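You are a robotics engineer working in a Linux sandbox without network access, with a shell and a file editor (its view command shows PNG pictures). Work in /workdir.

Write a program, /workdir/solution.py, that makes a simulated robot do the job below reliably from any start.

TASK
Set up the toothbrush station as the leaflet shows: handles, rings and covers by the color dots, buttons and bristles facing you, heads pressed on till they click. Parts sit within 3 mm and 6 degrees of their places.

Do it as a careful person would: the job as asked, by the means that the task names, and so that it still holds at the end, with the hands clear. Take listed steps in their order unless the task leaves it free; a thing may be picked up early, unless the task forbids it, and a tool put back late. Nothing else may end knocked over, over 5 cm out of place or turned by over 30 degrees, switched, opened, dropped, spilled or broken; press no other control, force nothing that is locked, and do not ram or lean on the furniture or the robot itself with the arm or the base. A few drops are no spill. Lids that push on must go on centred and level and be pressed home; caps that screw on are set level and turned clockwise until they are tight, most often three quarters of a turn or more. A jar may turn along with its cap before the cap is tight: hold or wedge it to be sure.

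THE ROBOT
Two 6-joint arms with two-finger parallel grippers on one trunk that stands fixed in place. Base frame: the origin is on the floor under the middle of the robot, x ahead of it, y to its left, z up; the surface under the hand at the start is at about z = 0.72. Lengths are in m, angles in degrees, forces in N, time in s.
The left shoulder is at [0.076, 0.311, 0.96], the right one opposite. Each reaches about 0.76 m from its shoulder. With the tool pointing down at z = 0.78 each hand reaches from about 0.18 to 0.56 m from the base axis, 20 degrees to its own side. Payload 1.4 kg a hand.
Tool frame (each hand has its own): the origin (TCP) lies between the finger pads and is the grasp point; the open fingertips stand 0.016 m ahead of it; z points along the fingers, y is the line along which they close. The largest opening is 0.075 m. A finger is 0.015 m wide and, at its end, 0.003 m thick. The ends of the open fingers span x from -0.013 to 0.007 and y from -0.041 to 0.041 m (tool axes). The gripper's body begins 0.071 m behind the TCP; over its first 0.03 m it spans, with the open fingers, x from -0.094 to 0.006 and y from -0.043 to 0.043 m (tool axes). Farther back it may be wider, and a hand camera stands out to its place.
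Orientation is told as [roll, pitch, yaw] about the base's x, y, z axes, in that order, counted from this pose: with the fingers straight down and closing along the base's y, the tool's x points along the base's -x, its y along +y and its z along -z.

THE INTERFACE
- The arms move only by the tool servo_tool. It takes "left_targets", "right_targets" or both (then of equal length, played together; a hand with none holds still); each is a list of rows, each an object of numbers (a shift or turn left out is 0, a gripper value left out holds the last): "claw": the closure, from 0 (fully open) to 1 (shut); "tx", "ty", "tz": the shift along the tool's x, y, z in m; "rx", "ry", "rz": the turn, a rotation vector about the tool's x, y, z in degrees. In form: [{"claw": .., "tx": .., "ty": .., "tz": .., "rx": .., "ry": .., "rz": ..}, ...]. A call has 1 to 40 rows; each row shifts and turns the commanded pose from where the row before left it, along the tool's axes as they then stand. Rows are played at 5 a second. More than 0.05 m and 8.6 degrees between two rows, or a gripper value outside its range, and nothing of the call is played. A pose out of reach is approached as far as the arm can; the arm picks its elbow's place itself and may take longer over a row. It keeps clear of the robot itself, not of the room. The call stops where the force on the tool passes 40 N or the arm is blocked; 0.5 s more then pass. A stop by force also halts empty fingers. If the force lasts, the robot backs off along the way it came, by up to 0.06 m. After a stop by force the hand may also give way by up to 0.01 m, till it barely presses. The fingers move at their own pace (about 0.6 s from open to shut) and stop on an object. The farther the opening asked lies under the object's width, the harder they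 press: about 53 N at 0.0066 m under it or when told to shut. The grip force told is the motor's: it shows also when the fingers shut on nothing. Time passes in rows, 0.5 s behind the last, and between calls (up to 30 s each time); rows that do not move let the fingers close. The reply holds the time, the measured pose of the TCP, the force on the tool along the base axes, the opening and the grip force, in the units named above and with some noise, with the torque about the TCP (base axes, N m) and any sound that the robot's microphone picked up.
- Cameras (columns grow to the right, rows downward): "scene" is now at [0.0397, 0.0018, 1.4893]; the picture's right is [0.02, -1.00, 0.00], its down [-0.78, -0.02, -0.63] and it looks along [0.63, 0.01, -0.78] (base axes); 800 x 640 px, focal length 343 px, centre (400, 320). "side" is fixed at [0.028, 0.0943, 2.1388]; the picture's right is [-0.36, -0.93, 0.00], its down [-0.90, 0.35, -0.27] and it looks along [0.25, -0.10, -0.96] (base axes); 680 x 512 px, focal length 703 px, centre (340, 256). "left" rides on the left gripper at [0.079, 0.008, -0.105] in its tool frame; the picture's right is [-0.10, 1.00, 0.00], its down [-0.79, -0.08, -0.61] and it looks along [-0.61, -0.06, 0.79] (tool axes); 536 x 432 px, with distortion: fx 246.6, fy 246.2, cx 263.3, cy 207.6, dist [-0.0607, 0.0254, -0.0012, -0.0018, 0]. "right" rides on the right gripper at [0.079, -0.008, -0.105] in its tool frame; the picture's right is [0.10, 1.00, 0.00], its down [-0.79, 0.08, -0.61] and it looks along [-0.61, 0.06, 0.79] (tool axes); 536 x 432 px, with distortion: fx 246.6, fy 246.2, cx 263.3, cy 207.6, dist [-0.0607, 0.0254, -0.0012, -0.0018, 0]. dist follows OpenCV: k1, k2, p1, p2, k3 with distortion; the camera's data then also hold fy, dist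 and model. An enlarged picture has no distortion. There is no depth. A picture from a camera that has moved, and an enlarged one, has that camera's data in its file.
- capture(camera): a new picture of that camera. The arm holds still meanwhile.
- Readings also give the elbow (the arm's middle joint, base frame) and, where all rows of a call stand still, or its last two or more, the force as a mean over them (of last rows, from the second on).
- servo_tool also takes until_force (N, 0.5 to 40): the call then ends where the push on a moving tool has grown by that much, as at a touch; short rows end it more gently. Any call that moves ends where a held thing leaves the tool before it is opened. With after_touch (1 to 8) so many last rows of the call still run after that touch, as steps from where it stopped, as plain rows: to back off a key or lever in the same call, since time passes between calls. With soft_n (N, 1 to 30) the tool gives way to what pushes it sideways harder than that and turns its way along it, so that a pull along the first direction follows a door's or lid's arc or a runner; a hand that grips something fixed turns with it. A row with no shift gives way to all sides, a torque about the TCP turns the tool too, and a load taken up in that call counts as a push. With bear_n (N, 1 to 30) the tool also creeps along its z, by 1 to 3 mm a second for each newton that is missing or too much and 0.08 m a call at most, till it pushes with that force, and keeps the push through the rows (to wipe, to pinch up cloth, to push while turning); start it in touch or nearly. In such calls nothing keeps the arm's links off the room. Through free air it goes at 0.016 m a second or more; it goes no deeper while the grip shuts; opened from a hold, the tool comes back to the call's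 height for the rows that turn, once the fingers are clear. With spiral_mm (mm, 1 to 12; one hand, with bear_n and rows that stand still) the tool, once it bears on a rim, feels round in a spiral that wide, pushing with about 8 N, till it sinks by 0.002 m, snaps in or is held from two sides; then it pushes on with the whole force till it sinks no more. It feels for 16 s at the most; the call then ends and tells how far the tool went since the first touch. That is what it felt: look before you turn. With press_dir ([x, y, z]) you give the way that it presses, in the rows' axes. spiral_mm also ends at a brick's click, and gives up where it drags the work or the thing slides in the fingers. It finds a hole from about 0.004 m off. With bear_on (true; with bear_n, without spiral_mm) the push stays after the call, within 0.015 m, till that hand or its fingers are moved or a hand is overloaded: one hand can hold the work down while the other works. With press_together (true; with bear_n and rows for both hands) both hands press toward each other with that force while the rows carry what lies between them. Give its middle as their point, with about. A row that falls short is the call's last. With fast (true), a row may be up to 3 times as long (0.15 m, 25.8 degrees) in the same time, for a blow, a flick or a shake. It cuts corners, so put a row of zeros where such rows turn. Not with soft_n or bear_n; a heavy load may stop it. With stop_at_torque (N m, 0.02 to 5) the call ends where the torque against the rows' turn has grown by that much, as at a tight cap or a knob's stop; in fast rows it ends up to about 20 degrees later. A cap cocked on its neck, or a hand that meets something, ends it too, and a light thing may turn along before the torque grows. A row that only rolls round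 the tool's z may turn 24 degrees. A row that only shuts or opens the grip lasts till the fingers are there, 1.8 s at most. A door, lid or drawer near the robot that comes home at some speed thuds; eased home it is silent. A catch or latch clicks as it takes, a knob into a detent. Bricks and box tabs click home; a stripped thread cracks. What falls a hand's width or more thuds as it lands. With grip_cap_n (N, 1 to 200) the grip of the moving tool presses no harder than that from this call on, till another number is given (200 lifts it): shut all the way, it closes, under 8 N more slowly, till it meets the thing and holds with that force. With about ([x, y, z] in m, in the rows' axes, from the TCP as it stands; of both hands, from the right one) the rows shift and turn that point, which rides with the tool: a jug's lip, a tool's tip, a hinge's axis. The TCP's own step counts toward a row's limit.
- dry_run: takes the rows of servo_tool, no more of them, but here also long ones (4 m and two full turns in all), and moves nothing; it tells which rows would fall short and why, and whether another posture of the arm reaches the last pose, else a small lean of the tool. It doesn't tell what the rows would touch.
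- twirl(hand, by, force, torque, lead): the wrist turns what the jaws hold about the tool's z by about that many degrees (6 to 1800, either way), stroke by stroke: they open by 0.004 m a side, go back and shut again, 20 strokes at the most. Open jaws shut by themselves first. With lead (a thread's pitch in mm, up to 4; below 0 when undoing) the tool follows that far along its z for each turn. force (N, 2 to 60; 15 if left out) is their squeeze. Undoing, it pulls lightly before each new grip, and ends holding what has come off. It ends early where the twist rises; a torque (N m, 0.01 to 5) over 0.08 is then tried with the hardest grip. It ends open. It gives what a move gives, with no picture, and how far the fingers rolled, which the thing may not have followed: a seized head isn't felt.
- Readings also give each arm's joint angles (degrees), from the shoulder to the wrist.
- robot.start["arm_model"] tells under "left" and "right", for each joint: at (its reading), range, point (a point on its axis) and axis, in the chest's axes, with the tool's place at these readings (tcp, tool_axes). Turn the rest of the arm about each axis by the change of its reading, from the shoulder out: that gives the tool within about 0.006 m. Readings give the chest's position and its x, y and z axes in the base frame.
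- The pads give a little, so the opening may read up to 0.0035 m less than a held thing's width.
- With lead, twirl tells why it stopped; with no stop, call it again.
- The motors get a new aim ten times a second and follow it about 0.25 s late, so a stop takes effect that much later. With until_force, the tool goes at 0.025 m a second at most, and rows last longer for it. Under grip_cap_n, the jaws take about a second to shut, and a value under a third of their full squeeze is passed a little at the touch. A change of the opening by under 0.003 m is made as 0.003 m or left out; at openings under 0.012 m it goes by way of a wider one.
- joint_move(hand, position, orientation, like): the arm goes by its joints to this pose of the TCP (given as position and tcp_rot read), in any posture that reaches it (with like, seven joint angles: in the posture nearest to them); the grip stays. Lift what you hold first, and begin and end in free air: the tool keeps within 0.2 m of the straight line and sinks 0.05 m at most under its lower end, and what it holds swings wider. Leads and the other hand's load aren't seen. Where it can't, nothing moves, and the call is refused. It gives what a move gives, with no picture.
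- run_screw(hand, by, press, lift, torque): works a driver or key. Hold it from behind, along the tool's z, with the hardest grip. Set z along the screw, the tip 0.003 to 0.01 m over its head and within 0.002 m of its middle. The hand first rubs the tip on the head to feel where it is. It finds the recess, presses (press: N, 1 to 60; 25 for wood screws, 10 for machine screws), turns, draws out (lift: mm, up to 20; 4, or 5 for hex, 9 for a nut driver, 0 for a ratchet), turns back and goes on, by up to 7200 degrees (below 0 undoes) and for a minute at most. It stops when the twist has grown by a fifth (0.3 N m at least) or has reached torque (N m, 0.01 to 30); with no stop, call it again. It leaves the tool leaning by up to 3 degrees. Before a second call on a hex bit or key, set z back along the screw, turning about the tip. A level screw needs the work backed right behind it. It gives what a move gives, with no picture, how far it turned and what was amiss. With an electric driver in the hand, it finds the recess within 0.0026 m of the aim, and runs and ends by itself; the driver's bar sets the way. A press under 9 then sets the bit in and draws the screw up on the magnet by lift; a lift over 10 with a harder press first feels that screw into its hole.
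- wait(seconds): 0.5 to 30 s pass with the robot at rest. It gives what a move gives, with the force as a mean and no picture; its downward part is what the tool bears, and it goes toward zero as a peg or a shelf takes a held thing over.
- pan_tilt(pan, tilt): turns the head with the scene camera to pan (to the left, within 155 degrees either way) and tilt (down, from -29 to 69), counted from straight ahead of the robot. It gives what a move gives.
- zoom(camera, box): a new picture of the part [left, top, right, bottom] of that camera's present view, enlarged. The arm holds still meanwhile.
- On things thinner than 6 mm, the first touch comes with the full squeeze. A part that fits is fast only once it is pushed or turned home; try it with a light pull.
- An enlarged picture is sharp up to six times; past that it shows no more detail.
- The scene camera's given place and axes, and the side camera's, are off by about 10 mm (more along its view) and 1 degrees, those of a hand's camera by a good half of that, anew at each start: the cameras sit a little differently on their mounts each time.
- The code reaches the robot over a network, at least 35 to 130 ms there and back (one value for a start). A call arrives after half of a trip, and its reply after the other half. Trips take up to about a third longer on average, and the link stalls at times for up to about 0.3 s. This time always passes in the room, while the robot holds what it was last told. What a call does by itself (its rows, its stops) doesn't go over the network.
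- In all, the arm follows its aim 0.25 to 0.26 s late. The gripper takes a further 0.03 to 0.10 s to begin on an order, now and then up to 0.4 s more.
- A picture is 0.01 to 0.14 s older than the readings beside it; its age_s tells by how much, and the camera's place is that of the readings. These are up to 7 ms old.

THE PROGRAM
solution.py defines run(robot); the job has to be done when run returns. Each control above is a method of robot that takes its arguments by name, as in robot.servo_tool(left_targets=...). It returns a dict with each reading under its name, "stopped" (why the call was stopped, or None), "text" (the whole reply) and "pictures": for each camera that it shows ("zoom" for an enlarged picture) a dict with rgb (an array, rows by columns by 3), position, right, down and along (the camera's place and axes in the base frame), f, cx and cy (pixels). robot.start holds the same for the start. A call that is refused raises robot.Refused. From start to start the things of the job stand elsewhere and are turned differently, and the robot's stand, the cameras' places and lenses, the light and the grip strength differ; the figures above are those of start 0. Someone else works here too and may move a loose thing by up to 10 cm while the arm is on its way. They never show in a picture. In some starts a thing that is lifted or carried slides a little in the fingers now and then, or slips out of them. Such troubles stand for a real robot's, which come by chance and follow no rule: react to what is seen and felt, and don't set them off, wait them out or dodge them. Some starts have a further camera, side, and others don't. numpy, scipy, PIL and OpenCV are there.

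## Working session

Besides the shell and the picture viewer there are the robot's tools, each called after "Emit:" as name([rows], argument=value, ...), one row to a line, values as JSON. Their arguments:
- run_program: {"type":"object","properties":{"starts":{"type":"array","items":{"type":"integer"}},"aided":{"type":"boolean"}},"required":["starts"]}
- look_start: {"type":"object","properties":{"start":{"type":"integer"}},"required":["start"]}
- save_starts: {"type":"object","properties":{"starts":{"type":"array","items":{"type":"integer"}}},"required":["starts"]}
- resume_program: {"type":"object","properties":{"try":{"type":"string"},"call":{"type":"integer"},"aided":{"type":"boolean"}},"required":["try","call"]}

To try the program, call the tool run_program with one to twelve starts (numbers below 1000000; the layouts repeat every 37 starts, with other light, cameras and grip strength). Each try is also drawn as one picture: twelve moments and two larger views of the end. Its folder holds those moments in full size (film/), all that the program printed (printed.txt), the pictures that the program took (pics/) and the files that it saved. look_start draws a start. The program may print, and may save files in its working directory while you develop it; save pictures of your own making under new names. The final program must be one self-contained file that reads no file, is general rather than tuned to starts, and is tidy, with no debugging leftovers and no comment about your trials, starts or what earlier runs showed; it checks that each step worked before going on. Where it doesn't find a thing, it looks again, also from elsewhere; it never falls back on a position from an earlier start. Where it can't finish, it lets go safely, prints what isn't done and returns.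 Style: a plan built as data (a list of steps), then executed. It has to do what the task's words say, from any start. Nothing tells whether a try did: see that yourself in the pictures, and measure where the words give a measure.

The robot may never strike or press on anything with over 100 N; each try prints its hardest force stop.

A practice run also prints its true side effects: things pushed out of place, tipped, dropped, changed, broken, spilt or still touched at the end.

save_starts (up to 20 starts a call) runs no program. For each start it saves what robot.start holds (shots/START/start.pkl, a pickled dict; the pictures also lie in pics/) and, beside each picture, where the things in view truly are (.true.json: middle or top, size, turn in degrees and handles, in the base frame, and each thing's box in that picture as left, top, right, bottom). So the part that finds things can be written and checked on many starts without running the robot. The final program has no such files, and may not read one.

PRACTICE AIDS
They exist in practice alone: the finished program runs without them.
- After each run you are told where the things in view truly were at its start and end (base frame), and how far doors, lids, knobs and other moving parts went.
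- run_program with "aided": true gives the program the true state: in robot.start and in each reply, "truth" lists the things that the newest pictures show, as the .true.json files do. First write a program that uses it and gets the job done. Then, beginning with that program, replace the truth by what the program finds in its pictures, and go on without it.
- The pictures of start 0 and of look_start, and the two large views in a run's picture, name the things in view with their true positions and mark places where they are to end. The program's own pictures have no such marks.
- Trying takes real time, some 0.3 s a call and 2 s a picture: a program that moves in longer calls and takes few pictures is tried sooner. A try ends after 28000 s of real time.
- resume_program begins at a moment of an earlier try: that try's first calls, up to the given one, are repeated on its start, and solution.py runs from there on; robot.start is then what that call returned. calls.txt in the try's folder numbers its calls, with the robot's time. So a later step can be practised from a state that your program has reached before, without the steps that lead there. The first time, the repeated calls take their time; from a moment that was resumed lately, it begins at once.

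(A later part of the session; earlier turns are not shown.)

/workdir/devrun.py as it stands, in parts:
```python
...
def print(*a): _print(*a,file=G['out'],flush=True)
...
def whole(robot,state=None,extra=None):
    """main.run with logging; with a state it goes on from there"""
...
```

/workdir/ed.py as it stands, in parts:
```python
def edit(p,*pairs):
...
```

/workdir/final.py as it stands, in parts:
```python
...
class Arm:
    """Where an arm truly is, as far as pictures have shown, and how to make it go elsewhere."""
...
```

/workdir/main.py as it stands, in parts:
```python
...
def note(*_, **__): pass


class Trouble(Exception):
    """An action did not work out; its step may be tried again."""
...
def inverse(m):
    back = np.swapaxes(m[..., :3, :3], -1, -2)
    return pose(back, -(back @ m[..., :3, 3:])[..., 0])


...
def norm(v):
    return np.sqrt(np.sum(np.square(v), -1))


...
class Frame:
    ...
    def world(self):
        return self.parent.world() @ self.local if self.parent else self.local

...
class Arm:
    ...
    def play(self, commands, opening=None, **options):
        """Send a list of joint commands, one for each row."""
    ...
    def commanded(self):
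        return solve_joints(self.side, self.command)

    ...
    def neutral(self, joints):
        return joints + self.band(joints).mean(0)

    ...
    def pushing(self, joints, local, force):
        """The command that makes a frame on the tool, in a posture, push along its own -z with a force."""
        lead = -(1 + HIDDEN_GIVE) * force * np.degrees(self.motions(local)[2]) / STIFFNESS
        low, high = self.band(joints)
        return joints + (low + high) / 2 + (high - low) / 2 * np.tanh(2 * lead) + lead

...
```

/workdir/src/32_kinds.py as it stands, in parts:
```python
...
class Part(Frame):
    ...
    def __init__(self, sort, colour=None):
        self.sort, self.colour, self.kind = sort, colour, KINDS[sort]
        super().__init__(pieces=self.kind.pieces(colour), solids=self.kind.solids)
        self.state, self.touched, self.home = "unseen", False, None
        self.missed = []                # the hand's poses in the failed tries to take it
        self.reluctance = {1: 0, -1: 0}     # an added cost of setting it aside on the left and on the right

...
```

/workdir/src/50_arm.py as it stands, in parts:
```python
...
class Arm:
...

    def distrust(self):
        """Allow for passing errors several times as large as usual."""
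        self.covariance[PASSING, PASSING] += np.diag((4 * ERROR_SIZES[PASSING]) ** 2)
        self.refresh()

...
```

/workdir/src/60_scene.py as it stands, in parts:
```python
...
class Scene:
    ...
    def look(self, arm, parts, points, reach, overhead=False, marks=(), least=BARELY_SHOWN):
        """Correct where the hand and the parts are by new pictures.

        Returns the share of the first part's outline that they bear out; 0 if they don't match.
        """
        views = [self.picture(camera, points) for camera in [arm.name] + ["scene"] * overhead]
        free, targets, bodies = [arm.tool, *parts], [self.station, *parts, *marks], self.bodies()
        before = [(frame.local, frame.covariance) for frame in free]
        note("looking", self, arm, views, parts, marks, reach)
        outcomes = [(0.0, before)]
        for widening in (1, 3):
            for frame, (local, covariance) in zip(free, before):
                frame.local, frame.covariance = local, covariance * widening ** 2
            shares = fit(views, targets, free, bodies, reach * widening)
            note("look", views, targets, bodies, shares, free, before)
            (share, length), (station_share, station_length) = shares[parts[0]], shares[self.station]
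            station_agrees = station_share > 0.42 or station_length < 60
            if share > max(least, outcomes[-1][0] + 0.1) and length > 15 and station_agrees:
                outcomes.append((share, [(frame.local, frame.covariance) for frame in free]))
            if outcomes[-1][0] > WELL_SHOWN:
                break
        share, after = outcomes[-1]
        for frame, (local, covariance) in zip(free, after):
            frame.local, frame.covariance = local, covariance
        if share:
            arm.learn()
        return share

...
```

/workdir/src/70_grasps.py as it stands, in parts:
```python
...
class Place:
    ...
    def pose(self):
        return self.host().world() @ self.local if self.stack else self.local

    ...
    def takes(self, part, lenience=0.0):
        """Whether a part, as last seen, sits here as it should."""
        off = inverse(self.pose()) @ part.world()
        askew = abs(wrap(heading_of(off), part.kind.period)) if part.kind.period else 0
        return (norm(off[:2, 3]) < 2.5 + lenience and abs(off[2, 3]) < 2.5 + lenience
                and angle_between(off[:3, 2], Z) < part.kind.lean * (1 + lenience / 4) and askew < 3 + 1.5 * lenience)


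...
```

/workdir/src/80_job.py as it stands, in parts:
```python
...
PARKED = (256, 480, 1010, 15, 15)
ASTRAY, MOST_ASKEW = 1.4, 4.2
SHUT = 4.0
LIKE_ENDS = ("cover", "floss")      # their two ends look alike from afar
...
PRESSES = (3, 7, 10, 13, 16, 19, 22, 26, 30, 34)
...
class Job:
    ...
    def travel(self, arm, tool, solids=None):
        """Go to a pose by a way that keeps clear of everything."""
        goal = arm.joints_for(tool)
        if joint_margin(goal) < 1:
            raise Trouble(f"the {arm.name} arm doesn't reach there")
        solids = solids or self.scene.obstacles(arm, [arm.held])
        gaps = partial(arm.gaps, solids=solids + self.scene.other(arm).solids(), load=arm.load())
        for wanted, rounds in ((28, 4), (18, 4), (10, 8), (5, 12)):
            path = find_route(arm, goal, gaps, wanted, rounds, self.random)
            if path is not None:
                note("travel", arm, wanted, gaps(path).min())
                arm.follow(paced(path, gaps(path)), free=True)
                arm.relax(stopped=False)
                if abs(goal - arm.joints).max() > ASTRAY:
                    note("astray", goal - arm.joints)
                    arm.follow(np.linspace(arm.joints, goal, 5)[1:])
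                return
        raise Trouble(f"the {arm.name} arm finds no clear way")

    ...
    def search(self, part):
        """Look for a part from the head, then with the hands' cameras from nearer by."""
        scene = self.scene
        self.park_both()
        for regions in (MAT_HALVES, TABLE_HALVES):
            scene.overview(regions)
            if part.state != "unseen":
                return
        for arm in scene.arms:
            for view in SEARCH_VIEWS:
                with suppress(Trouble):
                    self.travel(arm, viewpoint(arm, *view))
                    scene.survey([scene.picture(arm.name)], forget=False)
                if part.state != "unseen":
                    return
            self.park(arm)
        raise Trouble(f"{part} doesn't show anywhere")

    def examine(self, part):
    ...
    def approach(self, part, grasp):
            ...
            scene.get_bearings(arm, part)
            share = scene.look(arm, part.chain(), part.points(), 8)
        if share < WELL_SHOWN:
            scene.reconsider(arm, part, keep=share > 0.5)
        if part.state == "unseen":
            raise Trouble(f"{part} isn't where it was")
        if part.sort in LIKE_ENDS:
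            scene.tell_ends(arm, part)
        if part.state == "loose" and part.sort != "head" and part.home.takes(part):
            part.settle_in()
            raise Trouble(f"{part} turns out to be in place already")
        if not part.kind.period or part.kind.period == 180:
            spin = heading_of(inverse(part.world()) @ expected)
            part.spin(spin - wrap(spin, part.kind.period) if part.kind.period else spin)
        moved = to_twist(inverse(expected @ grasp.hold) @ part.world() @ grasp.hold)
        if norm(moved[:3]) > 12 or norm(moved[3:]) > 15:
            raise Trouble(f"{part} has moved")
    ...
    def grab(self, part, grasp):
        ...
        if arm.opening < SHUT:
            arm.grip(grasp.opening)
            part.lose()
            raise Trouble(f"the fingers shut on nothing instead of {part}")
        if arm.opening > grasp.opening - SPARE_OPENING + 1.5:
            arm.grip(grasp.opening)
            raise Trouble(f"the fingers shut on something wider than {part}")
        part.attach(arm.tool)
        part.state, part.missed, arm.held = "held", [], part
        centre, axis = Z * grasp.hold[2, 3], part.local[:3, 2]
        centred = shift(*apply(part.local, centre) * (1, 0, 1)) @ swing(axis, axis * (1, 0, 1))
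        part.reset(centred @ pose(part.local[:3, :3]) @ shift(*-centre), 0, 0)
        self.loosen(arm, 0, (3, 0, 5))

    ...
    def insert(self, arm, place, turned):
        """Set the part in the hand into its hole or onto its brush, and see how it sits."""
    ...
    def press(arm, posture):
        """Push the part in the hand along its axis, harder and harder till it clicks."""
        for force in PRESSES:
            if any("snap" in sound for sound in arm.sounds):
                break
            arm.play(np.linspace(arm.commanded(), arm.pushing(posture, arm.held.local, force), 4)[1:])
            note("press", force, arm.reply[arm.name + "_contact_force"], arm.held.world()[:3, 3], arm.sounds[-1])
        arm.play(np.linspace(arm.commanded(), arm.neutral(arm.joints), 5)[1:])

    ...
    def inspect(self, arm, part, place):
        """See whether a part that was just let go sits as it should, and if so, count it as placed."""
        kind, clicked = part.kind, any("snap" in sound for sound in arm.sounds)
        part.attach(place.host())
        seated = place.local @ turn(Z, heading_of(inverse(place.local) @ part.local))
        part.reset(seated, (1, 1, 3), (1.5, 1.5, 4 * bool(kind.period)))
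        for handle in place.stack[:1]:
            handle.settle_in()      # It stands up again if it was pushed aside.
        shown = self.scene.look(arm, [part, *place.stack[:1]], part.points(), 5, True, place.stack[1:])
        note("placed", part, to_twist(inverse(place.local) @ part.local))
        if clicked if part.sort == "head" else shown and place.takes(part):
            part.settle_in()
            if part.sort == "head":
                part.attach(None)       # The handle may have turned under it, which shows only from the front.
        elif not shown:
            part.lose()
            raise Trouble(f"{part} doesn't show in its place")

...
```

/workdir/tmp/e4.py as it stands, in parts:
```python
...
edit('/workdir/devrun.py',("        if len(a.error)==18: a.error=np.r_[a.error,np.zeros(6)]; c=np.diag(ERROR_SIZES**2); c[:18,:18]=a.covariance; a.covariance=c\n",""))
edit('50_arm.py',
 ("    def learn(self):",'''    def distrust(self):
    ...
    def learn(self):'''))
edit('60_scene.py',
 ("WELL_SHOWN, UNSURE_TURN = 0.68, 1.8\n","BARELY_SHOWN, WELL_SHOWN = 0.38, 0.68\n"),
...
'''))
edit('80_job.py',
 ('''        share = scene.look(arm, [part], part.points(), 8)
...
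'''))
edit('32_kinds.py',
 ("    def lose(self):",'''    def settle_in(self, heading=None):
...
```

```bash
cd /workdir && ls; cat src/55_routes.py; cat sm.py; cat lg.py
```

```text
__pycache__
build.py
cal0.py
dev.py
devrun.py
dv.py
ed.py
final.py
kin.py
lg.py
lk.py
main.py
pics
rec.py
rp.py
runs
shots
sm.py
solution.py
src
start0
tmp
tools.py
vis.py
# ---------------------------------------------------------------- routes

def joint_line(start, end, step=6.0):
    return np.linspace(start, end, 2 + int(span(start, end) / step))


def tool_line(arm, start, end, step=3.0):
    """Postures that carry the tool straight from one pose to another."""
    twist = to_twist(inverse(start) @ end)
    count = 2 + int((norm(twist[:3]) + 2 * norm(twist[3:])) / step)
    return arm.joints_for(np.array([start @ from_twist(twist * share) for share in np.linspace(0, 1, count)]))


def paced(path, gaps, top_speed=45.0):
    """One posture a row along a finely divided path: slow near things and at the ends."""
    steps = span(path[1:], path[:-1]) + 1e-9
    gone = np.r_[0, np.cumsum(steps)]
    speed = np.clip(4 + 1.2 * gaps, 5, top_speed)
    speed[[0, -1]] = np.minimum(speed[[0, -1]], (8, 4))
    speed = np.sqrt((speed[:, None] ** 2 + 16 * abs(gone[:, None] - gone)).min(0))
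    rows = np.r_[0, np.cumsum(steps * 2 / (speed[1:] + speed[:-1]))]
    at = np.linspace(0, rows[-1], int(rows[-1]) + 2)[1:]
    return np.array([np.interp(at, rows, column) for column in path.T]).T


def clear_stretches(starts, ends, is_clear):
    """Each straight line between postures as far as it is clear, and whether that is all of it."""
    lines = [joint_line(start, end) for start, end in zip(starts, ends)]
    flags = np.split(is_clear(np.vstack(lines)), np.cumsum([len(line) for line in lines])[:-1])
    stretches = [line[:np.argmin(np.r_[clear, False])] for line, clear in zip(lines, flags)]
    return stretches, np.array([clear.all() for clear in flags])


def branch_out(arm, tree, is_clear, random, count=40):
    """Add ways to a tree of ways: from their tips mostly upward and back along the fingers."""
    ways = [tree[index] for index in random.integers(len(tree), size=count)]
    tips = np.array([way[-1] for way in ways])
    up, back = random.uniform(0, 1, (2, count)) ** 2 * 160
    aside = random.normal(0, 1, (2, count)) * random.uniform(0, 70, count)
    targets = arm.joints_for(shift(*aside, up) @ arm.tool_at(tips) @ shift(z=-back))
    targets = np.where(np.isnan(targets), tips, targets)
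    targets += random.normal(0, 12, (count, 6)) * (random.uniform(size=(count, 1)) < 0.3)
    stretches, _ = clear_stretches(tips, np.clip(targets, JOINT_RANGE[:, 0] + 3, JOINT_RANGE[:, 1] - 3), is_clear)
    new = [way + [stretch[-2]] for way, stretch in zip(ways, stretches) if len(stretch) > 4]
    tree += new
    return new


def shortened(way, is_clear):
    """The shortest clear path through some of the corners of a way and the middles of its legs."""
    nodes = np.vstack([way[0], *(np.linspace(a, b, 3)[1:] for a, b in zip(way, way[1:]))])
    first, second = np.triu_indices(len(nodes), 1)
    usable = clear_stretches(nodes[first], nodes[second], is_clear)[1] | (second - first == 1)
    costs = np.zeros((len(nodes), len(nodes)))
    costs[first, second] = usable * (span(nodes[first], nodes[second]) + 40)
    previous, stops = dijkstra(costs, indices=0, return_predecessors=True)[1], [len(nodes) - 1]
    while stops[0]:
        stops.insert(0, previous[stops[0]])
    return np.vstack([joint_line(nodes[a], nodes[b]) for a, b in zip(stops, stops[1:])])


def find_route(arm, goal, gaps, wanted, rounds, random):
    """A finely divided path to a posture that keeps the wanted gap, or None.

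    gaps rates postures.  Near its ends the path may be as tight as they are.
    """
    ends = np.array([arm.joints, goal])
    end_gaps = gaps(ends)

    def is_clear(postures):
        away = span(postures[:, None], ends)
        return gaps(postures) >= np.minimum(wanted, (end_gaps - 1.5 + 0.12 * np.maximum(away - 20, 0)).min(1))

    if is_clear(joint_line(*ends)).all():
        return joint_line(*ends)
    trees = [[[end]] for end in ends]
    for _ in range(rounds):
        forth, back = (branch_out(arm, tree, is_clear, random) + tree[:1] for tree in trees)
        pairs = [(a, trees[1][index]) for a in forth for index in random.integers(len(trees[1]), size=1)]
        pairs += [(min(trees[0], key=lambda a: span(a[-1], b[-1])), b) for b in back]
        _, joined = clear_stretches([a[-1] for a, _ in pairs], [b[-1] for _, b in pairs], is_clear)
        ways = [np.array(a + b[::-1]) for (a, b), clear in zip(pairs, joined) if clear]
        if ways:
            return shortened(min(ways, key=lambda way: span(way[1:], way[:-1]).sum()), is_clear)
    return None


"""dev: summary of runs: python sm.py PREFIX..."""
import sys,glob,re
for pre in sys.argv[1:]:
  for d in sorted(glob.glob(f'/workdir/runs/{pre}*')):
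    out=[];prev=None;last=''
    try: L=open(d+'/log.txt').read().split('\n')
    except OSError: continue
    for i,l in enumerate(L):
        l=re.sub(r' +',' ',l).strip(); k=re.match(r'(\d+) \d+s (.*)',l); n,t=k.groups() if k else('',l)
        if t.startswith('placed'):
            name=re.match(r'placed (.*?) \[',t).group(1)
            if name==last: out.append(f'{n} AGAIN {name} after {lastv}')
            last,lastv=name,t[t.index('['):]; continue
        if t.startswith('review'):
            v=[float(x) for x in re.findall(r'-?[\d.]+',t)]
            if v[0]>55 and max(map(abs,v[1:4]))<2.2 and max(map(abs,v[4:6]))<3.5: continue
        elif t.startswith('put'):
            if ' home ' in t: continue
            t=re.sub(r'\.0\b','',t)
        elif t.startswith('EVENT'):
            if 'heard: snap stopped: None' in t: continue
        elif t.startswith('FINAL'):
            P=[x.split() for x in t[6:].split('; ')]
            t='FINAL '+' '.join(p[1][:2]+':'+p[3][1:]+('/'+p[4] if int(p[4][1:])>2 else '')+(p[2] if p[1]=='head' and p[2]!='z902' else '') if p[1] in('handle','head','case') else p[0]+p[1][:3]+'/'+p[4] for p in P if len(p)==5 and (p[1] in('handle','head','case') or int(p[4][1:])>2))
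        elif not re.match(r'TROUBLE|HEADS|astray|SURVEY|REFUSED|Traceback|\w*Error|cpu',t): continue
        if t!=prev: out.append(f'{n} {t[:150]}')
        prev=t
    print('==',d.split('/')[-1]); print('\n'.join(out[:22]+(['...']+out[-3:] if len(out)>25 else out[22:])))
"""dev: compact log: python lg.py RUN [from [to]]"""
import sys,glob,re
f=sorted(glob.glob(f'/workdir/runs/{sys.argv[1]}*'))[0]+'/log.txt'; lo=int(sys.argv[2]) if len(sys.argv)>2 else 0; hi=int(sys.argv[3]) if len(sys.argv)>3 else 1e9
run=[];n=0
def flush():
    global run
    if run: print('       settle x%d'%(len(run)),re.search(r'\[.*?\]',run[0]).group(),'->',re.search(r'\[.*?\]',run[-1]).group())
    run=[]
for l in open(f):
    l=l.rstrip(); k=re.match(r'\s*(\d+)\s+\d+s ',l)
    if k: n=int(k.group(1))
    if not lo<=n<=hi: continue
    if ' settle ' in l: run.append(l); continue
    flush()
    if k or not re.match(r'(left|right|chest|head pan)[_ ,]',l): print(re.sub(r' +',' ',l)[:230])
flush()
```

```bash
cd /workdir && python lg.py 035_start83 807 3000 | grep -v "settle x" | grep -v "EVENT odd" | grep -E "trouble|astray|TROUBLE|stop|put |GRASP|press|placed|gripped" | cut -c1-200 | head -90; cat devrun.py; grep -h astray runs/03*/log.txt | cut -c1-100 | head -30
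```

```text
 811 1064s TROUBLE DROPPED the cup at [120. 40. 62.] share 0.08
 822 1082s GRASP green head left cost 315.9 pitch -110 side 90 z 17 open 29 BLOCKED by the cup cpu 96
 822 1082s GRASP cup right cost 18.7 pitch 40 side 15 z 43 open 54 cpu 97
 835 1106s gripped cup 38.2 8.4
 837 1109s put cup 15.5 upright [-75.0 -540.0 -42.0] -75.0
 855 1138s GRASP pink head right cost 3.7 pitch 20 side -0 z 22 open 28 cpu 99
 865 1155s gripped pink head 13.2 45.2
 867 1158s put pink head 1.5 home [30.4 -31.3 106.5] 0.0
 903 1193s press 3 [2.8, 1.9, 8.5] [29.9 -31.5 111.1]
 904 1194s press 7 [3.2, 2.5, 12.7] [28.9 -31.7 109.6]
 905 1195s press 10 [1.7, 1.7, 14.7] [28.3 -31.6 108.3]
 906 1196s press 13 [0.1, 0.3, 14.9] [26.3 -32.9 104.8]
 907 1198s press 16 [1.7, 1.2, 19.8] [25.9 -33.2 103.1]
 908 1199s press 19 [1.2, 0.6, 20.7] [23.9 -34.2 101.0]
 909 1200s press 22 [-0.4, -2.1, 24.1] [23.7 -34.4 100.1]
 910 1201s press 26 [0.7, 2.1, 27.1] [22.7 -35.2 95.5]
 911 1202s press 30 [-0.4, -0.6, 31.0] [21.9 -35.1 94.7]
 912 1204s press 34 [3.1, 1.7, 35.9] [21.5 -35.8 93.7]
 919 1212s placed pink head [-0.4 -0.4 0.2 0.5 0.3 -1.0]
 921 1212s GRASP pink head left cost 4.0 pitch 20 side -15 z 22 open 28 cpu 102
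 935 1237s gripped pink head 12.6 37.3
 937 1240s put pink head 1.2 home [29.7 -30.2 106.5] 0.0
1136 1422s TROUBLE the pink head doesn't go in
1139 1425s put pink head 1.2 home [30.0 -31.0 106.5] 0.0
1341 1603s TROUBLE the pink head doesn't go in
1344 1606s put pink head 29.3 upright [-75.0 540.0 -42.0] 60.0
1346 1614s astray [-1.3 5.9 3.1 9.5 20.1 -4.9]
1353 1624s astray [-1.0 7.4 4.1 11.2 20.2 -4.6]
1356 1633s EVENT heard: None stopped: stopped in row 5 (left hand): the force on the tool passed its limit at 312 N (the readings are from after the stop); the commanded pose is now the measured one w
1360 1637s EVENT heard: thud stopped: None widths 0.0236 0.024
1374 1665s GRASP pink head NONE cpu 137
1378 1671s TROUBLE there is no way to take the pink head as it seems to lie
1385 1682s GRASP pink head NONE cpu 144
1387 1692s astray [0.3 -0.2 -2.9 1.4 -0.0 0.4]
1390 1694s TROUBLE there is no way to take the pink head as it seems to lie
1397 1704s GRASP green head left cost 43.0 pitch -120 side 90 z 15 open 29 cpu 154
1406 1716s TROUBLE the green head isn't where it was
1416 1734s GRASP green head NONE cpu 163
1420 1740s TROUBLE there is no way to take the green head as it seems to lie
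1423 1740s GRASP green head NONE cpu 166
1429 1758s TROUBLE there is no way to take the green head as it seems to lie
1432 1758s GRASP green head NONE cpu 170
1436 1764s TROUBLE there is no way to take the green head as it seems to lie
1439 1764s GRASP green head NONE cpu 174
1443 1771s TROUBLE there is no way to take the green head as it seems to lie
1446 1771s GRASP green head NONE cpu 177
1450 1778s TROUBLE there is no way to take the green head as it seems to lie
1453 1778s GRASP pink head NONE cpu 181
1457 1796s astray [0.1 1.1 -1.8 1.5 -0.1 0.1]
1460 1798s TROUBLE there is no way to take the pink head as it seems to lie
1463 1798s GRASP pink head NONE cpu 183
1467 1804s TROUBLE there is no way to take the pink head as it seems to lie
1470 1804s GRASP pink head NONE cpu 186
1474 1810s TROUBLE there is no way to take the pink head as it seems to lie
1477 1810s GRASP pink head NONE cpu 189
1481 1815s TROUBLE there is no way to take the pink head as it seems to lie
1484 1815s GRASP pink head NONE cpu 191
1486 1821s astray [0.0 1.8 -2.0 1.7 -0.0 -0.1]
1489 1823s TROUBLE there is no way to take the pink head as it seems to lie
1492 1823s GRASP pink head NONE cpu 194
1496 1830s TROUBLE there is no way to take the pink head as it seems to lie
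1507 1839s GRASP blue cover right cost 2.3 pitch 40 side -15 z 27 open 39 cpu 197
1519 1857s gripped blue cover 24.2 11.9
1521 1860s put blue cover 0.9 home [30.0 93.0 144.5] 60.0
1546 1889s placed blue cover [-0.3 -0.0 0.9 0.3 -0.7 60.4]
1548 1889s GRASP yellow cover right cost 1.7 pitch 20 side -0 z 29 open 39 cpu 200
1560 1906s gripped yellow cover 24.0 12.7
1562 1908s put yellow cover 0.4 home [30.0 -93.0 144.5] 30.0
1585 1934s placed yellow cover [0.7 0.4 0.5 0.0 0.3 29.8]
1595 1940s GRASP floss left cost 19.1 pitch 65 side -0 z 43 open 54 cpu 203
1608 1958s gripped floss 39.4 19.4
1610 1961s put floss 13.5 home [-36.0 30.0 -22.0] 0.0
1668 2029s placed floss [0.6 -0.1 -1.2 0.4 0.7 0.2]
1670 2029s GRASP tube left cost 3.8 pitch 30 side -0 z 59 open 55 cpu 208
1681 2050s gripped tube 33.2 10.9
1683 2053s put tube 1.6 home [-36.0 95.0 -22.0] 0.0
1688 2064s TROUBLE DROPPED the tube at [-91. 175. 86.] share 0.00
1688 2064s TROUBLE the held thing left the tool
1694 2071s GRASP tube left cost 3.9 pitch 30 side -0 z 59 open 55 cpu 212
1706 2094s gripped tube 33.2 10.6
1708 2097s put tube 1.6 home [-36.0 95.0 -22.0] 0.0
1736 2128s placed tube [0.3 0.6 0.6 0.1 -1.7 -0.5]
1738 2128s GRASP cup right cost 3.8 pitch 40 side 15 z 43 open 54 cpu 214
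1750 2151s gripped cup 38.2 10.4
1752 2155s put cup 3.1 home [-36.0 -93.0 -22.0] 0.0
1779 2189s placed cup [0.6 -0.1 -0.6 -0.1 0.2 -0.3]
1781 2189s GRASP timer right cost 1.8 pitch 40 side 15 z 68 open 34 cpu 217
1793 2210s gripped timer 19.2 14.9
1795 2212s put timer 1.3 home [-36.0 -34.0 -22.0] 15.0
1825 2245s placed timer [-0.2 -0.0 -0.0 -0.0 -0.0 14.2]
"""dev: logging around main.py"""
import re,sys,os,time,pickle,traceback,resource; sys.path.insert(0,'/workdir')
import importlib.util
def _load(path):
    spec=importlib.util.spec_from_file_location('main',path); mod=importlib.util.module_from_spec(spec); sys.modules['main']=mod; spec.loader.exec_module(mod); return mod
import main as m
from main import *
np.set_printoptions(suppress=True,linewidth=220,precision=1)
class Spy:
    def __init__(s,robot,n=0): s.robot=robot; s.start=robot.start; s.Refused=robot.Refused; s.n=n; s.t=0; s.truth={}; s.log=[]; s.pics={}
    def __getattr__(s,name):
        if name.startswith('__'): raise AttributeError(name)
        f=getattr(s.robot,name)
        def call(**kw):
            try: r=f(**kw)
            except s.Refused as e: s.n+=1; print(f'{s.n:4d} {s.t:5.0f}s REFUSED',name,str(e)[:200]); raise
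            s.n+=1; s.t=r.get('time_s',s.t)
            s.last=r.pop('truth',[]) or []
            for t in s.last: s.truth[t['name']]=dict(t,n=s.n)
            if name=='zoom':
                os.makedirs('raw',exist_ok=True); cv2.imwrite(f'raw/{s.n:04d}.jpg',r['pictures']['zoom']['rgb'][...,::-1],[cv2.IMWRITE_JPEG_QUALITY,95,cv2.IMWRITE_JPEG_SAMPLING_FACTOR,cv2.IMWRITE_JPEG_SAMPLING_FACTOR_444])
            if r.get('heard') or r.get('stopped'): print(f'{s.n:4d} {s.t:5.0f}s EVENT heard:',r.get('heard'),'stopped:',r.get('stopped'),'widths',r.get('left_grip_width'),r.get('right_grip_width'))
            odd=[k for k in r if not re.match(r'(left|right)_|time_s|chest|head pan|stopped|text|pictures|heard|truth|taken|\d\.\d\d times|(left|right) joints allow',k)]
            if odd: print(f'{s.n:4d} {s.t:5.0f}s EVENT odd:',[(k,r[k]) for k in odd])
            s.log.append((s.n,name,{k:v for k,v in kw.items() if 'targets' not in k},{k:v for k,v in r.items() if k not in('pictures','text')}))
            return r
        return call
G=dict(spy=None,job=None,out=None,data=[],looks=[])
_print=print
def print(*a): _print(*a,file=G['out'],flush=True)
def f(x):
    if isinstance(x,np.ndarray): return np.array2string(x,precision=1,floatmode='fixed').replace('  ',' ').replace('[ ','[')
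    if isinstance(x,(float,np.floating)): return '%.1f'%x
    if isinstance(x,Arm): return x.name
    if isinstance(x,Part): return str(x)[4:]
    return str(x)
def nm(b,S=None):
    S=S or G['job'].scene
    return f(b) if isinstance(b,Part) else 'st' if b is S.station else 'mat' if b is S.mat else 'tool' if any(b is a.tool for a in S.arms) else '?'
ARM=('error','covariance','lag','pulse_lag','command','joints','opening','reading','way_back')
def snapshot(S):
    holders=[None]+[a.tool for a in S.arms]+S.parts
    return pickle.loads(pickle.dumps(dict(base=S.base,head=S.head.local,leaflet=S.leaflet.local,dots=S.dots,gains=S.gains,stands=[(x.local,x.solids[0].__dict__) for x in S.stands],
        lenses={k:{**{a:b for a,b in v.items() if a!='rgb'},'shape':v['rgb'].shape} for k,v in S.lenses.items()},
        arms=[dict({k:getattr(a,k) for k in ARM},camera=a.camera.local,held=S.parts.index(a.held) if a.held else None,reply={k:v for k,v in a.reply.items() if k not in('pictures','text')}) for a in S.arms],
        parts=[(p.colour,p.state,p.touched,[h is p.parent for h in holders].index(True),p.local,p.covariance) for p in S.parts])))
class Still:
    Refused=KeyError
    def __init__(s,start): s.start=start
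    def capture(s,camera): return {'pictures':{camera:s.start['pictures'][camera]}}
def restore(d,robot=None):
    job=Job(Still(pickle.load(open('/workdir/shots/0/start.pkl','rb')))); S=job.scene; S.robot=robot
    S.head.local,S.leaflet.local,S.dots,S.gains=d['head'],d['leaflet'],d['dots'],d['gains']; S.stands=[Frame(l,solids=[Solid(**x)]) for l,x in d['stands']]
    S.lenses={k:dict(v,rgb=np.zeros(v['shape'],np.uint8)) for k,v in d['lenses'].items()}
    holders=[None]+[a.tool for a in S.arms]+S.parts
    for p,(c,st,t,par,l,cov) in zip(S.parts,d['parts']): p.colour,p.state,p.touched,p.parent,p.local,p.covariance=c,st,t,holders[par],l,cov
    for a,x in zip(S.arms,d['arms']):
        for k in ARM: setattr(a,k,x[k])
        a.camera.local,a.held,a.reply,a.robot=x['camera'],None if x['held'] is None else S.parts[x['held']],x['reply'],robot
    for a in S.arms:
        if a.held: a.held.flatten(a.held.local[1,:3])
    S.stand_at(d['base']); return job
def record(kind,S,views,**more):
    spy=G['spy']; cams={id(c):k for k,c in S.cameras.items()}
    G['looks'].append(dict(more,kind=kind,n=spy.n,views=[(v.n,cams[id(v.frame)],v.focal,v.centre) for v in views],state=snapshot(S),truth=dict(spy.truth)))
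def note(tag,*a):
    spy=G['spy']; head=f'{spy.n:4d} {spy.t:5.0f}s'
    if not isinstance(tag,str): return
    if tag=='looking':
        S,arm,views,parts,marks,reach=a; record('look',S,views,arm=S.arms.index(arm),parts=[S.parts.index(p) for p in parts],marks=[S.parts.index(p) for p in marks],reach=reach)
    elif tag=='look':
        views,targets,bodies,shares,free,before=a
        txt=' '.join(f'{nm(b)} {s:.2f}/{l:.0f}' for b,(s,l) in shares.items() if l>15 or b in free)
        txt+=' | '+' '.join(f'{nm(fr)} {f(to_twist(inverse(b[0])@fr.local))}' for fr,b in zip(free,before))
        print(head,'  look',txt)
    elif tag=='survey':
        S,views,gone,missing=a
        if missing:
            record('survey',S,views,missing=[S.parts.index(p) for p in missing])
            if len(missing)<15: print(head,'SURVEY','; '.join(f(p)+(f' gone from {apply((gone[p][0].world() if gone[p][0] else np.eye(4))@gone[p][1],Z*p.kind.height/2).round()}' if p in gone else '')+(f' at {p.middle().round()} tilt {angle_between(p.local[:3,2],Z):.0f}' if p.state!='unseen' else ' UNSEEN') for p in missing))
    elif tag=='settle': print(head,'    settle',f(a[0]),np.round(a[1],2).tolist())
    elif tag=='camera': print(head,'camera',a[0].name,f(to_twist(inverse(a[0].camera.local)@MOUNT(a[0]))),[round(float(s),2) for d in a[1] for s,_ in d.values()])
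    elif tag=='parts':
        print(head,'base',f(to_twist(inverse(a[0].base))),'parts','; '.join(f'{f(p)} '+(f'{p.middle().round().astype(int).tolist()}'+(f' tilt {angle_between(p.local[:3,2],Z):.0f}' if p.local[2,2]<.99 else '') if p.state!='unseen' else 'UNSEEN') for p in a[0].parts if not p.kind.stand or p.state=='unseen'))
    elif tag=='grasp':
        p,g,b=a; h=g.hold
        print(head,'GRASP',f(p),'NONE' if h is None else g.arm.name+' cost %.1f pitch %.0f side %.0f z %.0f open %.0f'%(g.cost,pitch_of(h),np.degrees(np.arctan2(-h[0,1],h[1,1])),h[2,3],g.opening),f'BLOCKED by {b}' if b else '','cpu %.0f'%time.process_time())
    elif tag=='data': G['data'].append((spy.n,a[0],a[1].name,a[1].held and a[1].held.sort,a[1].held and a[1].held.local,a[1].joints.copy(),*a[2:]))
    elif tag=='trouble': print(head,'TROUBLE',a[0],'' if isinstance(a[0],Trouble) else traceback.format_exc())
    elif tag=='placed': print(head,tag,*[f(x) for x in a]); truth(a[0])
    else: print(head,tag,*[f(x) for x in a])
def MOUNT(arm):
    s=G['spy'].start; return inverse(tool_reading(s,arm.name))@camera_pose(s['pictures'][arm.name]) if arm.name in s.get('pictures',{}) else arm.camera.local
def save(label=''):
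    job,spy=G['job'],G['spy']; os.makedirs('states',exist_ok=True)
    pickle.dump(snapshot(job.scene),open(f'states/{spy.n:04d}.pkl','wb')); print(f'{spy.n:4d} {spy.t:5.0f}s == saved',label)
def begin(robot,state=None):
    pickle.dump({k:v for k,v in robot.start.items() if k!='pictures'},open('start.pkl','wb'))
    G['out']=open('log.txt','w'); m.note=note; spy=G['spy']=Spy(robot,int(os.path.basename(state)[:4]) if state else 0)
    vo=Scene.view_of
    def view_of(s,c,p): v=vo(s,c,p); v.n=spy.n; return v
    Scene.view_of=view_of
    job=G['job']=restore(pickle.load(open(state,'rb')),spy) if state else Job(spy)
    return job
def end():
    pickle.dump(G['data'],open('data.pkl','wb')); pickle.dump(G['looks'],open('looks.pkl','wb'))
    pickle.dump(G['spy'].log,open('calls.pkl','wb')); print('cpu %.0f mem %.0f'%(time.process_time(),resource.getrusage(0).ru_maxrss/1e3))
def truth(part):
    for t in G['spy'].last+[t for t in G['spy'].truth.values() if t['n']>G['spy'].n-2 and t['n']<G['spy'].n]:
        n=t['name']
        if (part.sort=='head' and 'brush head' in n or part.sort!='head' and part.sort in n and (part.colour or '') in n) and norm(np.array(t['centre'])*1e3-apply(inverse(G['job'].scene.base),part.middle()))<45: print('      truth',n,t['centre'],t['yaw'],t['tilt']); break
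def heads():
    S=G['job'].scene; spy=G['spy']; out=[]
    if not spy.truth: return
    for p in S.parts:
        if p.sort=='head' and p.state=='placed':
            S.picture('scene',p.points(),2); c=apply(inverse(S.base),p.middle())
            L=[t for t in spy.last if 'brush head' in t['name'] and norm(np.array(t['centre'])*1e3-c)<30]; H=[t for t in spy.last if 'handle' in t['name'] and p.colour in t['name']]
            out.append(f"{p.colour} {L[0]['yaw']+90 if L else '?'} (handle {H[0]['yaw']+90 if H else '?'}; believed {heading_of(p.world()):.0f} {heading_of(p.parent.world()):.0f})")
    print('HEADS','; '.join(out))
def final():
    S=G['job'].scene; spy=G['spy']; T={}
    if not spy.truth: return
    for y in BRUSH_PLACES:
        S.picture('scene',np.array([[BRUSH_ROW,y,135.]]))
        for t in spy.last: T[t['name'],round(t['centre'][1]*20) if 'head' in t['name'] and 'brush head' in t['name'] else 0]=t
    S.picture('scene',S.station.points())
    for t in spy.last: T.setdefault((t['name'],0),t) if 'brush head' not in t['name'] else 0
    print('FINAL','; '.join(f"{n.split()[0]} {n.split()[-1]} z{t['centre'][2]*1e3:.0f} y{t['yaw']+90:.0f} t{t['tilt']}" for (n,_),t in sorted(T.items(),key=lambda kv:kv[0][0].split()[-1])))
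def is_start(robot,ns):
    return any(os.path.exists(f'/workdir/shots/{n}/start.pkl') and abs(np.subtract(*[r['left_position']+r['right_position'] for r in (pickle.load(open(f'/workdir/shots/{n}/start.pkl','rb')),robot.start)])).max()<.002 for n in ns)
def twist(job):
    """turn the handles wrong on purpose, then let the check put them right"""
    H=[p for p in job.scene.parts if p.sort=='handle']; print('TWIST')
    for p,by in zip(H,(7,-7,9,-9)):
        job.askew=lambda h:(9,by)
        with attempt(job,p): job.straighten(p)
    del job.askew; clear_away(job); final()
    Check(H+[p for p in job.scene.parts if p.sort=='cover']).carry_out(job); final()
def whole(robot,state=None,extra=None):
    """main.run with logging; with a state it goes on from there"""
    job=begin(robot,state); m.Job=lambda r:job
    if state: job.prepare=lambda:None
    co,cc=Move.carry_out,Check.carry_out
    def carry_out(step,j):
        if step.part.state!='placed': save(f(step.part)+(' aside' if step.home is None else ''))
        co(step,j)
    def check(step,j):
        save('check'); cc(step,j)
        if [p for p in j.scene.parts if p.sort=='head' and p.state=='placed'] and not [p for p in j.scene.parts if p.sort=='cover' and p.touched]: heads()
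    Move.carry_out=carry_out; Check.carry_out=check; m.print=lambda t: None if t.startswith('Working') else _print(t)
    try: m.run(G['spy']); final(); extra and extra(job)
    except Exception: print(traceback.format_exc()); _print('CRASH',traceback.format_exc()[-400:])
    finally: end()
  76   114s astray [0.4 0.3 -1.5 1.2 0.2 -0.6]
 258   391s astray [0.1 -0.3 -0.1 1.6 -0.1 -0.6]
 200   254s astray [-0.5 -0.0 0.2 -0.3 -1.5 -0.1]
  65   104s astray [-0.2 0.5 0.4 -1.7 -1.7 0.7]
 800   995s astray [0.0 -0.8 1.5 -0.4 -0.2 -0.3]
1002  1245s astray [-0.0 -0.4 1.5 -0.9 0.3 0.1]
 200   291s astray [-0.2 0.1 0.0 -0.7 -1.7 0.1]
 543   719s astray [-0.4 3.9 0.9 -3.3 1.4 -0.2]
  73   118s astray [-0.3 1.3 0.5 2.3 -1.1 0.2]
  83   134s astray [-0.1 1.1 0.0 3.3 0.7 0.0]
2038  2289s astray [0.4 1.2 0.9 3.0 -1.3 0.4]
2048  2304s astray [0.1 1.0 0.6 2.1 0.1 -0.1]
 157   225s astray [-0.6 3.6 2.3 1.1 1.0 -0.1]
 775   956s astray [0.1 -0.4 1.6 -0.7 0.2 0.1]
1195  1494s astray [0.1 -0.1 1.5 -0.9 0.2 -0.0]
 902  1191s astray [0.1 0.3 -0.1 1.5 -0.0 -0.2]
1346  1614s astray [-1.3 5.9 3.1 9.5 20.1 -4.9]
1353  1624s astray [-1.0 7.4 4.1 11.2 20.2 -4.6]
1387  1692s astray [0.3 -0.2 -2.9 1.4 -0.0 0.4]
1457  1796s astray [0.1 1.1 -1.8 1.5 -0.1 0.1]
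1486  1821s astray [0.0 1.8 -2.0 1.7 -0.0 -0.1]
```

```bash
cd /workdir && grep -h "placed .* head" runs/0[23]*/log.txt | sed -E 's/.*\[(.*)\].*/\1/' | python -c "
import sys,numpy as np
A=np.array([[float(x) for x in l.split()] for l in sys.stdin]);print(len(A))
np.set_printoptions(suppress=True,precision=1,linewidth=200)
print(np.sort(A[:,2]));print(np.percentile(abs(A),[50,90,99,100],axis=0))"; grep -H "placed .* head" runs/0[23]*/log.txt | awk -F'[' '{split($2,a," "); if (a[3]>1.5) print}' | cut -c1-120; sed -n 600,612p runs/035_start83/calls.txt | cut -c1-200; cat tmp/ws.py
```

```text
183
[-1.8 -1.8 -1.8 -1.7 -1.3 -1.2 -1.2 -1.  -1.  -1.  -1.  -1.  -1.  -0.9 -0.9 -0.9 -0.9 -0.9 -0.9 -0.8 -0.8 -0.8 -0.8 -0.8 -0.8 -0.8 -0.8 -0.7 -0.7 -0.7 -0.7 -0.7 -0.7 -0.7 -0.7 -0.7 -0.7 -0.7 -0.7
 -0.7 -0.7 -0.7 -0.7 -0.6 -0.6 -0.6 -0.6 -0.6 -0.6 -0.6 -0.6 -0.6 -0.6 -0.6 -0.5 -0.5 -0.5 -0.5 -0.5 -0.5 -0.5 -0.5 -0.5 -0.5 -0.5 -0.4 -0.4 -0.4 -0.4 -0.4 -0.4 -0.4 -0.4 -0.4 -0.4 -0.4 -0.4 -0.3
 -0.3 -0.3 -0.3 -0.3 -0.3 -0.3 -0.3 -0.3 -0.3 -0.3 -0.3 -0.3 -0.3 -0.3 -0.3 -0.3 -0.3 -0.2 -0.2 -0.2 -0.2 -0.2 -0.2 -0.2 -0.2 -0.2 -0.2 -0.2 -0.2 -0.2 -0.2 -0.1 -0.1 -0.1 -0.1 -0.1 -0.1 -0.1 -0.1
 -0.1 -0.1 -0.1 -0.1 -0.1 -0.1 -0.1 -0.1 -0.1 -0.1  0.  -0.   0.  -0.  -0.  -0.   0.   0.  -0.  -0.   0.   0.   0.1  0.1  0.1  0.1  0.2  0.2  0.2  0.2  0.2  0.2  0.2  0.2  0.2  0.3  0.3  0.3  0.3
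  0.3  0.3  0.3  0.3  0.4  0.4  0.4  0.4  0.4  0.4  0.5  0.6  0.6  0.7  0.7  0.7  0.8  0.8  0.8  0.9  0.9  0.9  1.   1.1  1.1  8.1 12.8]
[[ 0.3  0.1  0.4  0.4  0.7  1.7]
 [ 0.6  0.2  0.9  0.8  1.2  3.9]
 [ 1.3  0.4  2.9  1.3  1.7 13.6]
 [ 1.7  0.6 12.8  2.   2.1 23.5]]
runs/033_start80/log.txt: 710   913s placed pink head [1.0 0.6 8.1 1.1 1.2 -0.8]
runs/035_start123/log.txt: 850  1101s placed pink head [-1.7 0.4 12.8 -2.0 -0.3 0.2]
600 811.1 s servo_tool
601 812.3 s servo_tool
602 813.6 s servo_tool
603 814.8 s servo_tool
604 816.0 s servo_tool
605 817.3 s servo_tool
606 818.5 s servo_tool
607 819.8 s servo_tool
608 821.0 s servo_tool
609 822.3 s servo_tool
610 823.5 s servo_tool
611 824.9 s servo_tool
612 826.0 s servo_tool
import glob,re,numpy as np,collections
np.set_printoptions(precision=2,suppress=True,linewidth=200)
H=collections.defaultdict(list); P=collections.defaultdict(list); S=collections.defaultdict(list)
for d in sorted(glob.glob('runs/02[6-8]*/log.txt')+glob.glob('runs/032*/log.txt')):
    held=None; last={}; order=[]
    for l in open(d):
        k=re.search(r' gripped (.*?) \d',l)
        if k: held=k.group(1)
        if ' seated ' in l or ' placed ' in l or 'GRASP' in l: held=None
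        if held and '  look ' in l:
            n=int(l.split()[0]); a,b=l.split('|'); sh={m[0].strip():(float(m[1]),int(m[2])) for m in re.findall(r'([a-z ]+) (\d\.\d\d)/(\d+)',a.split('look')[1])}
            mv={m[0].strip():np.array(m[1].split(),float) for m in re.findall(r'([a-z ]+) \[(.*?)\]',b)}
            if held in sh and (n not in last or sh[held][0]>last[n][1][held][0]+0.1): last[n]=(held,sh,mv)
    for n,(held,sh,mv) in last.items():
        s=held.split()[-1]; P[s].append((sh[held][0],d[5:-8],n)); S[s].append((round(float(np.linalg.norm(mv[held][:3])),1),round(float(np.linalg.norm(mv[held][3:])),1),d[5:-8],n))
        for h in mv:
            if 'handle' in h and h!=held and sh[h][1]>30: H[s].append((sh[h][0],d[5:-8],n))
for name,D in (('part',P),('host',H)):
    for s,v in D.items(): print(name,s,len(v),np.percentile([x[0] for x in v],[0,1,5,50]),sorted(v)[:4])
for s,v in S.items(): print('slide',s,sorted(v)[-3:],sorted(v,key=lambda x:x[1])[-2:])
```

```bash
cd /workdir && cat > tmp/e1.py <<'EOF'
import sys; sys.path.insert(0,'/workdir')
from ed import edit
edit('70_grasps.py',
('''        """Whether a part, as last seen, sits here as it should."""
        off = inverse(self.pose()) @ part.world()
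''','''        """Whether a part, as last seen, sits here as it should.  A head gets that far down only by snapping on."""
        off = inverse(self.pose()) @ part.world()
        if part.sort == "head":
            return part.pressed and norm(off[:2, 3]) < 4 and -5 < off[2, 3] < 3
'''))
edit('32_kinds.py',
('''        self.state, self.touched, self.home = "unseen", False, None
''','''        self.state, self.home = "unseen", None
        self.touched = self.pressed = False
'''))
edit('80_job.py',
('''ASTRAY, MOST_ASKEW = 1.4, 4.2
''','''ASTRAY, HELD_UP, MOST_ASKEW = 1.4, 6.0, 4.2
'''),
('''                if abs(goal - arm.joints).max() > ASTRAY:
                    note("astray", goal - arm.joints)
''','''                if abs(goal - arm.joints).max() > HELD_UP:
                    raise Trouble(f"the {arm.name} arm is held up on its way")
                if abs(goal - arm.joints).max() > ASTRAY:
                    note("astray", goal - arm.joints)
'''),
('''part.state == "loose" and part.sort != "head" and part.home.takes(part):''','''part.state == "loose" and part.home.takes(part):'''),
('''        part.state, part.missed, arm.held = "held", [], part
''','''        part.state, part.missed, part.pressed, arm.held = "held", [], False, part
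'''),
('''        """Push the part in the hand along its axis, harder and harder till it clicks."""
        for force in PRESSES:
            if any("snap" in sound for sound in arm.sounds):
                break
''','''        """Push the part in the hand along its axis, harder and harder till it clicks."""
        arm.held.pressed = True
        for force in PRESSES:
            if arm.heard_click():
                break
'''),
('''        kind, clicked = part.kind, any("snap" in sound for sound in arm.sounds)
''','''        kind, clicked = part.kind, part.sort == "head" and arm.heard_click()
'''),
('''        if clicked if part.sort == "head" else shown and place.takes(part):
''','''        if clicked or shown and place.takes(part):
'''))
edit('50_arm.py',
('''    def distrust(self):
''','''    def heard_click(self):
        return any("snap" in sound for sound in self.sounds)

    def distrust(self):
'''))
edit('60_scene.py',
('''            (share, length), (station_share, station_length) = shares[parts[0]], shares[self.station]
            station_agrees = station_share > 0.42 or station_length < 60
            if share > max(least, outcomes[-1][0] + 0.1) and length > 15 and station_agrees:
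''','''            share, length = shares[parts[0]]
            rest_agrees = all(shares[body][0] > needed or shares[body][1] < 60
                              for body, needed in zip((self.station, *parts[1:]), (0.42, *[0.2] * len(parts))))
            if share > max(least, outcomes[-1][0] + 0.1) and length > 15 and rest_agrees:
'''))
EOF
python tmp/e1.py && grep -n "def chain" -A6 src/*.py; grep -n "\.look(" src/*.py
```

```text
src/20_pieces.py:76:    def chain(self):
src/20_pieces.py-77-        return [self] + (self.parent.chain() if self.parent else [])
src/20_pieces.py-78-
src/20_pieces.py-79-    def world(self):
src/20_pieces.py-80-        return self.parent.world() @ self.local if self.parent else self.local
src/20_pieces.py-81-
src/20_pieces.py-82-    def points(self):
src/80_job.py:146:        share = scene.look(arm, part.chain(), part.points(), 8, least=WELL_SHOWN)
src/80_job.py:149:            share = scene.look(arm, part.chain(), part.points(), 8)
src/80_job.py:180:        if not scene.look(arm, [part], part.points(), 4) and not hidden:
src/80_job.py:231:        if arm.opening < SHUT or not self.scene.look(arm, [part, *stack[:1]], points, reach, bool(place), stack[1:]):
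src/80_job.py:370:        if not self.scene.look(arm, [part], part.points(), 8):
src/80_job.py:392:        shown = self.scene.look(arm, [part, *place.stack[:1]], part.points(), 5, True, place.stack[1:])
```

```bash
cd /workdir && grep -h " press .*snap" runs/0[23]*/log.txt | awk '{print $4}' | sort -n | uniq -c; cat > tmp/e2.py <<'EOF'
import sys; sys.path.insert(0,'/workdir')
from ed import edit
edit('60_scene.py',
('''            rest_agrees = all(shares[body][0] > needed or shares[body][1] < 60
                              for body, needed in zip((self.station, *parts[1:]), (0.42, *[0.2] * len(parts))))
''','''            rest_agrees = all(shares[body][0] > need or shares[body][1] < 60 for body, need in needs.items())
'''),
('''        outcomes = [(0.0, before)]
''','''        outcomes, needs = [(0.0, before)], {self.station: 0.42} | dict.fromkeys(parts[1:], 0.2)
'''))
edit('80_job.py',
('''        for force in PRESSES:
            if arm.heard_click():
                break
            arm.play(np.linspace(arm.commanded(), arm.pushing(posture, arm.held.local, force), 4)[1:])
            note("press", force, arm.reply[arm.name + "_contact_force"], arm.held.world()[:3, 3], arm.sounds[-1])
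        arm.play(np.linspace(arm.commanded(), arm.neutral(arm.joints), 5)[1:])
''','''        with suppress(Trouble):
            for force in PRESSES:
                if arm.heard_click():
                    break
                arm.play(np.linspace(arm.commanded(), arm.pushing(posture, arm.held.local, force), 4)[1:])
                note("press", force, arm.reply[arm.name + "_contact_force"], arm.held.world()[:3, 3], arm.sounds[-1])
            arm.play(np.linspace(arm.commanded(), arm.neutral(arm.joints), 5)[1:])
'''))
EOF
python tmp/e2.py; cat build.py
```

```text
      8 snap
      6 10
     99 13
     59 16
      4 19
      4 24
      1 26
"""dev: joins src/*.py into main.py; final.py is the same without the notes"""
import glob,re
s=''.join(open(f).read() for f in sorted(glob.glob('/workdir/src/*.py'))).rstrip()+'\n'
open('/workdir/main.py','w').write(s)
s=re.sub(r'def note\(.*?\n\n\n','',s,flags=re.S,count=1)
s=re.sub(r'(?m)^ *note\(.*\n','',s)
assert 'note(' not in s
open('/workdir/final.py','w').write(s); compile(s,'final.py','exec')
```

```bash
cd /workdir && python build.py && awk 'length>120' final.py; python tmp/unused.py; cat > tmp/solution_deaf.py <<'EOF'
import sys; sys.path.insert(0,'/workdir')
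import devrun
from devrun import *
def run(robot):
    Arm.heard_click=lambda arm: False
    devrun.whole(robot)
EOF
cp tmp/solution_deaf.py solution.py; cp final.py tmp/final_v3.py; df -h /workdir | tail -1; du -sh runs
```

```text
once: ['run']
lathe undefined? {'facets', 'edges', 'at'}
unused def run
is_clear undefined? {'gaps', 'end_gaps', 'wanted', 'ends'}
with_sequel undefined? {'home', 'scene', 'part'}
score undefined? {'start', 'view', 'frame', 'self', 'points', 'index', 'counts', 'maps'}
room undefined? {'arm', 'shoulder'}
write-only attrs set()
/dev/vda        252G   18G   64G  22% /
16G	runs
```

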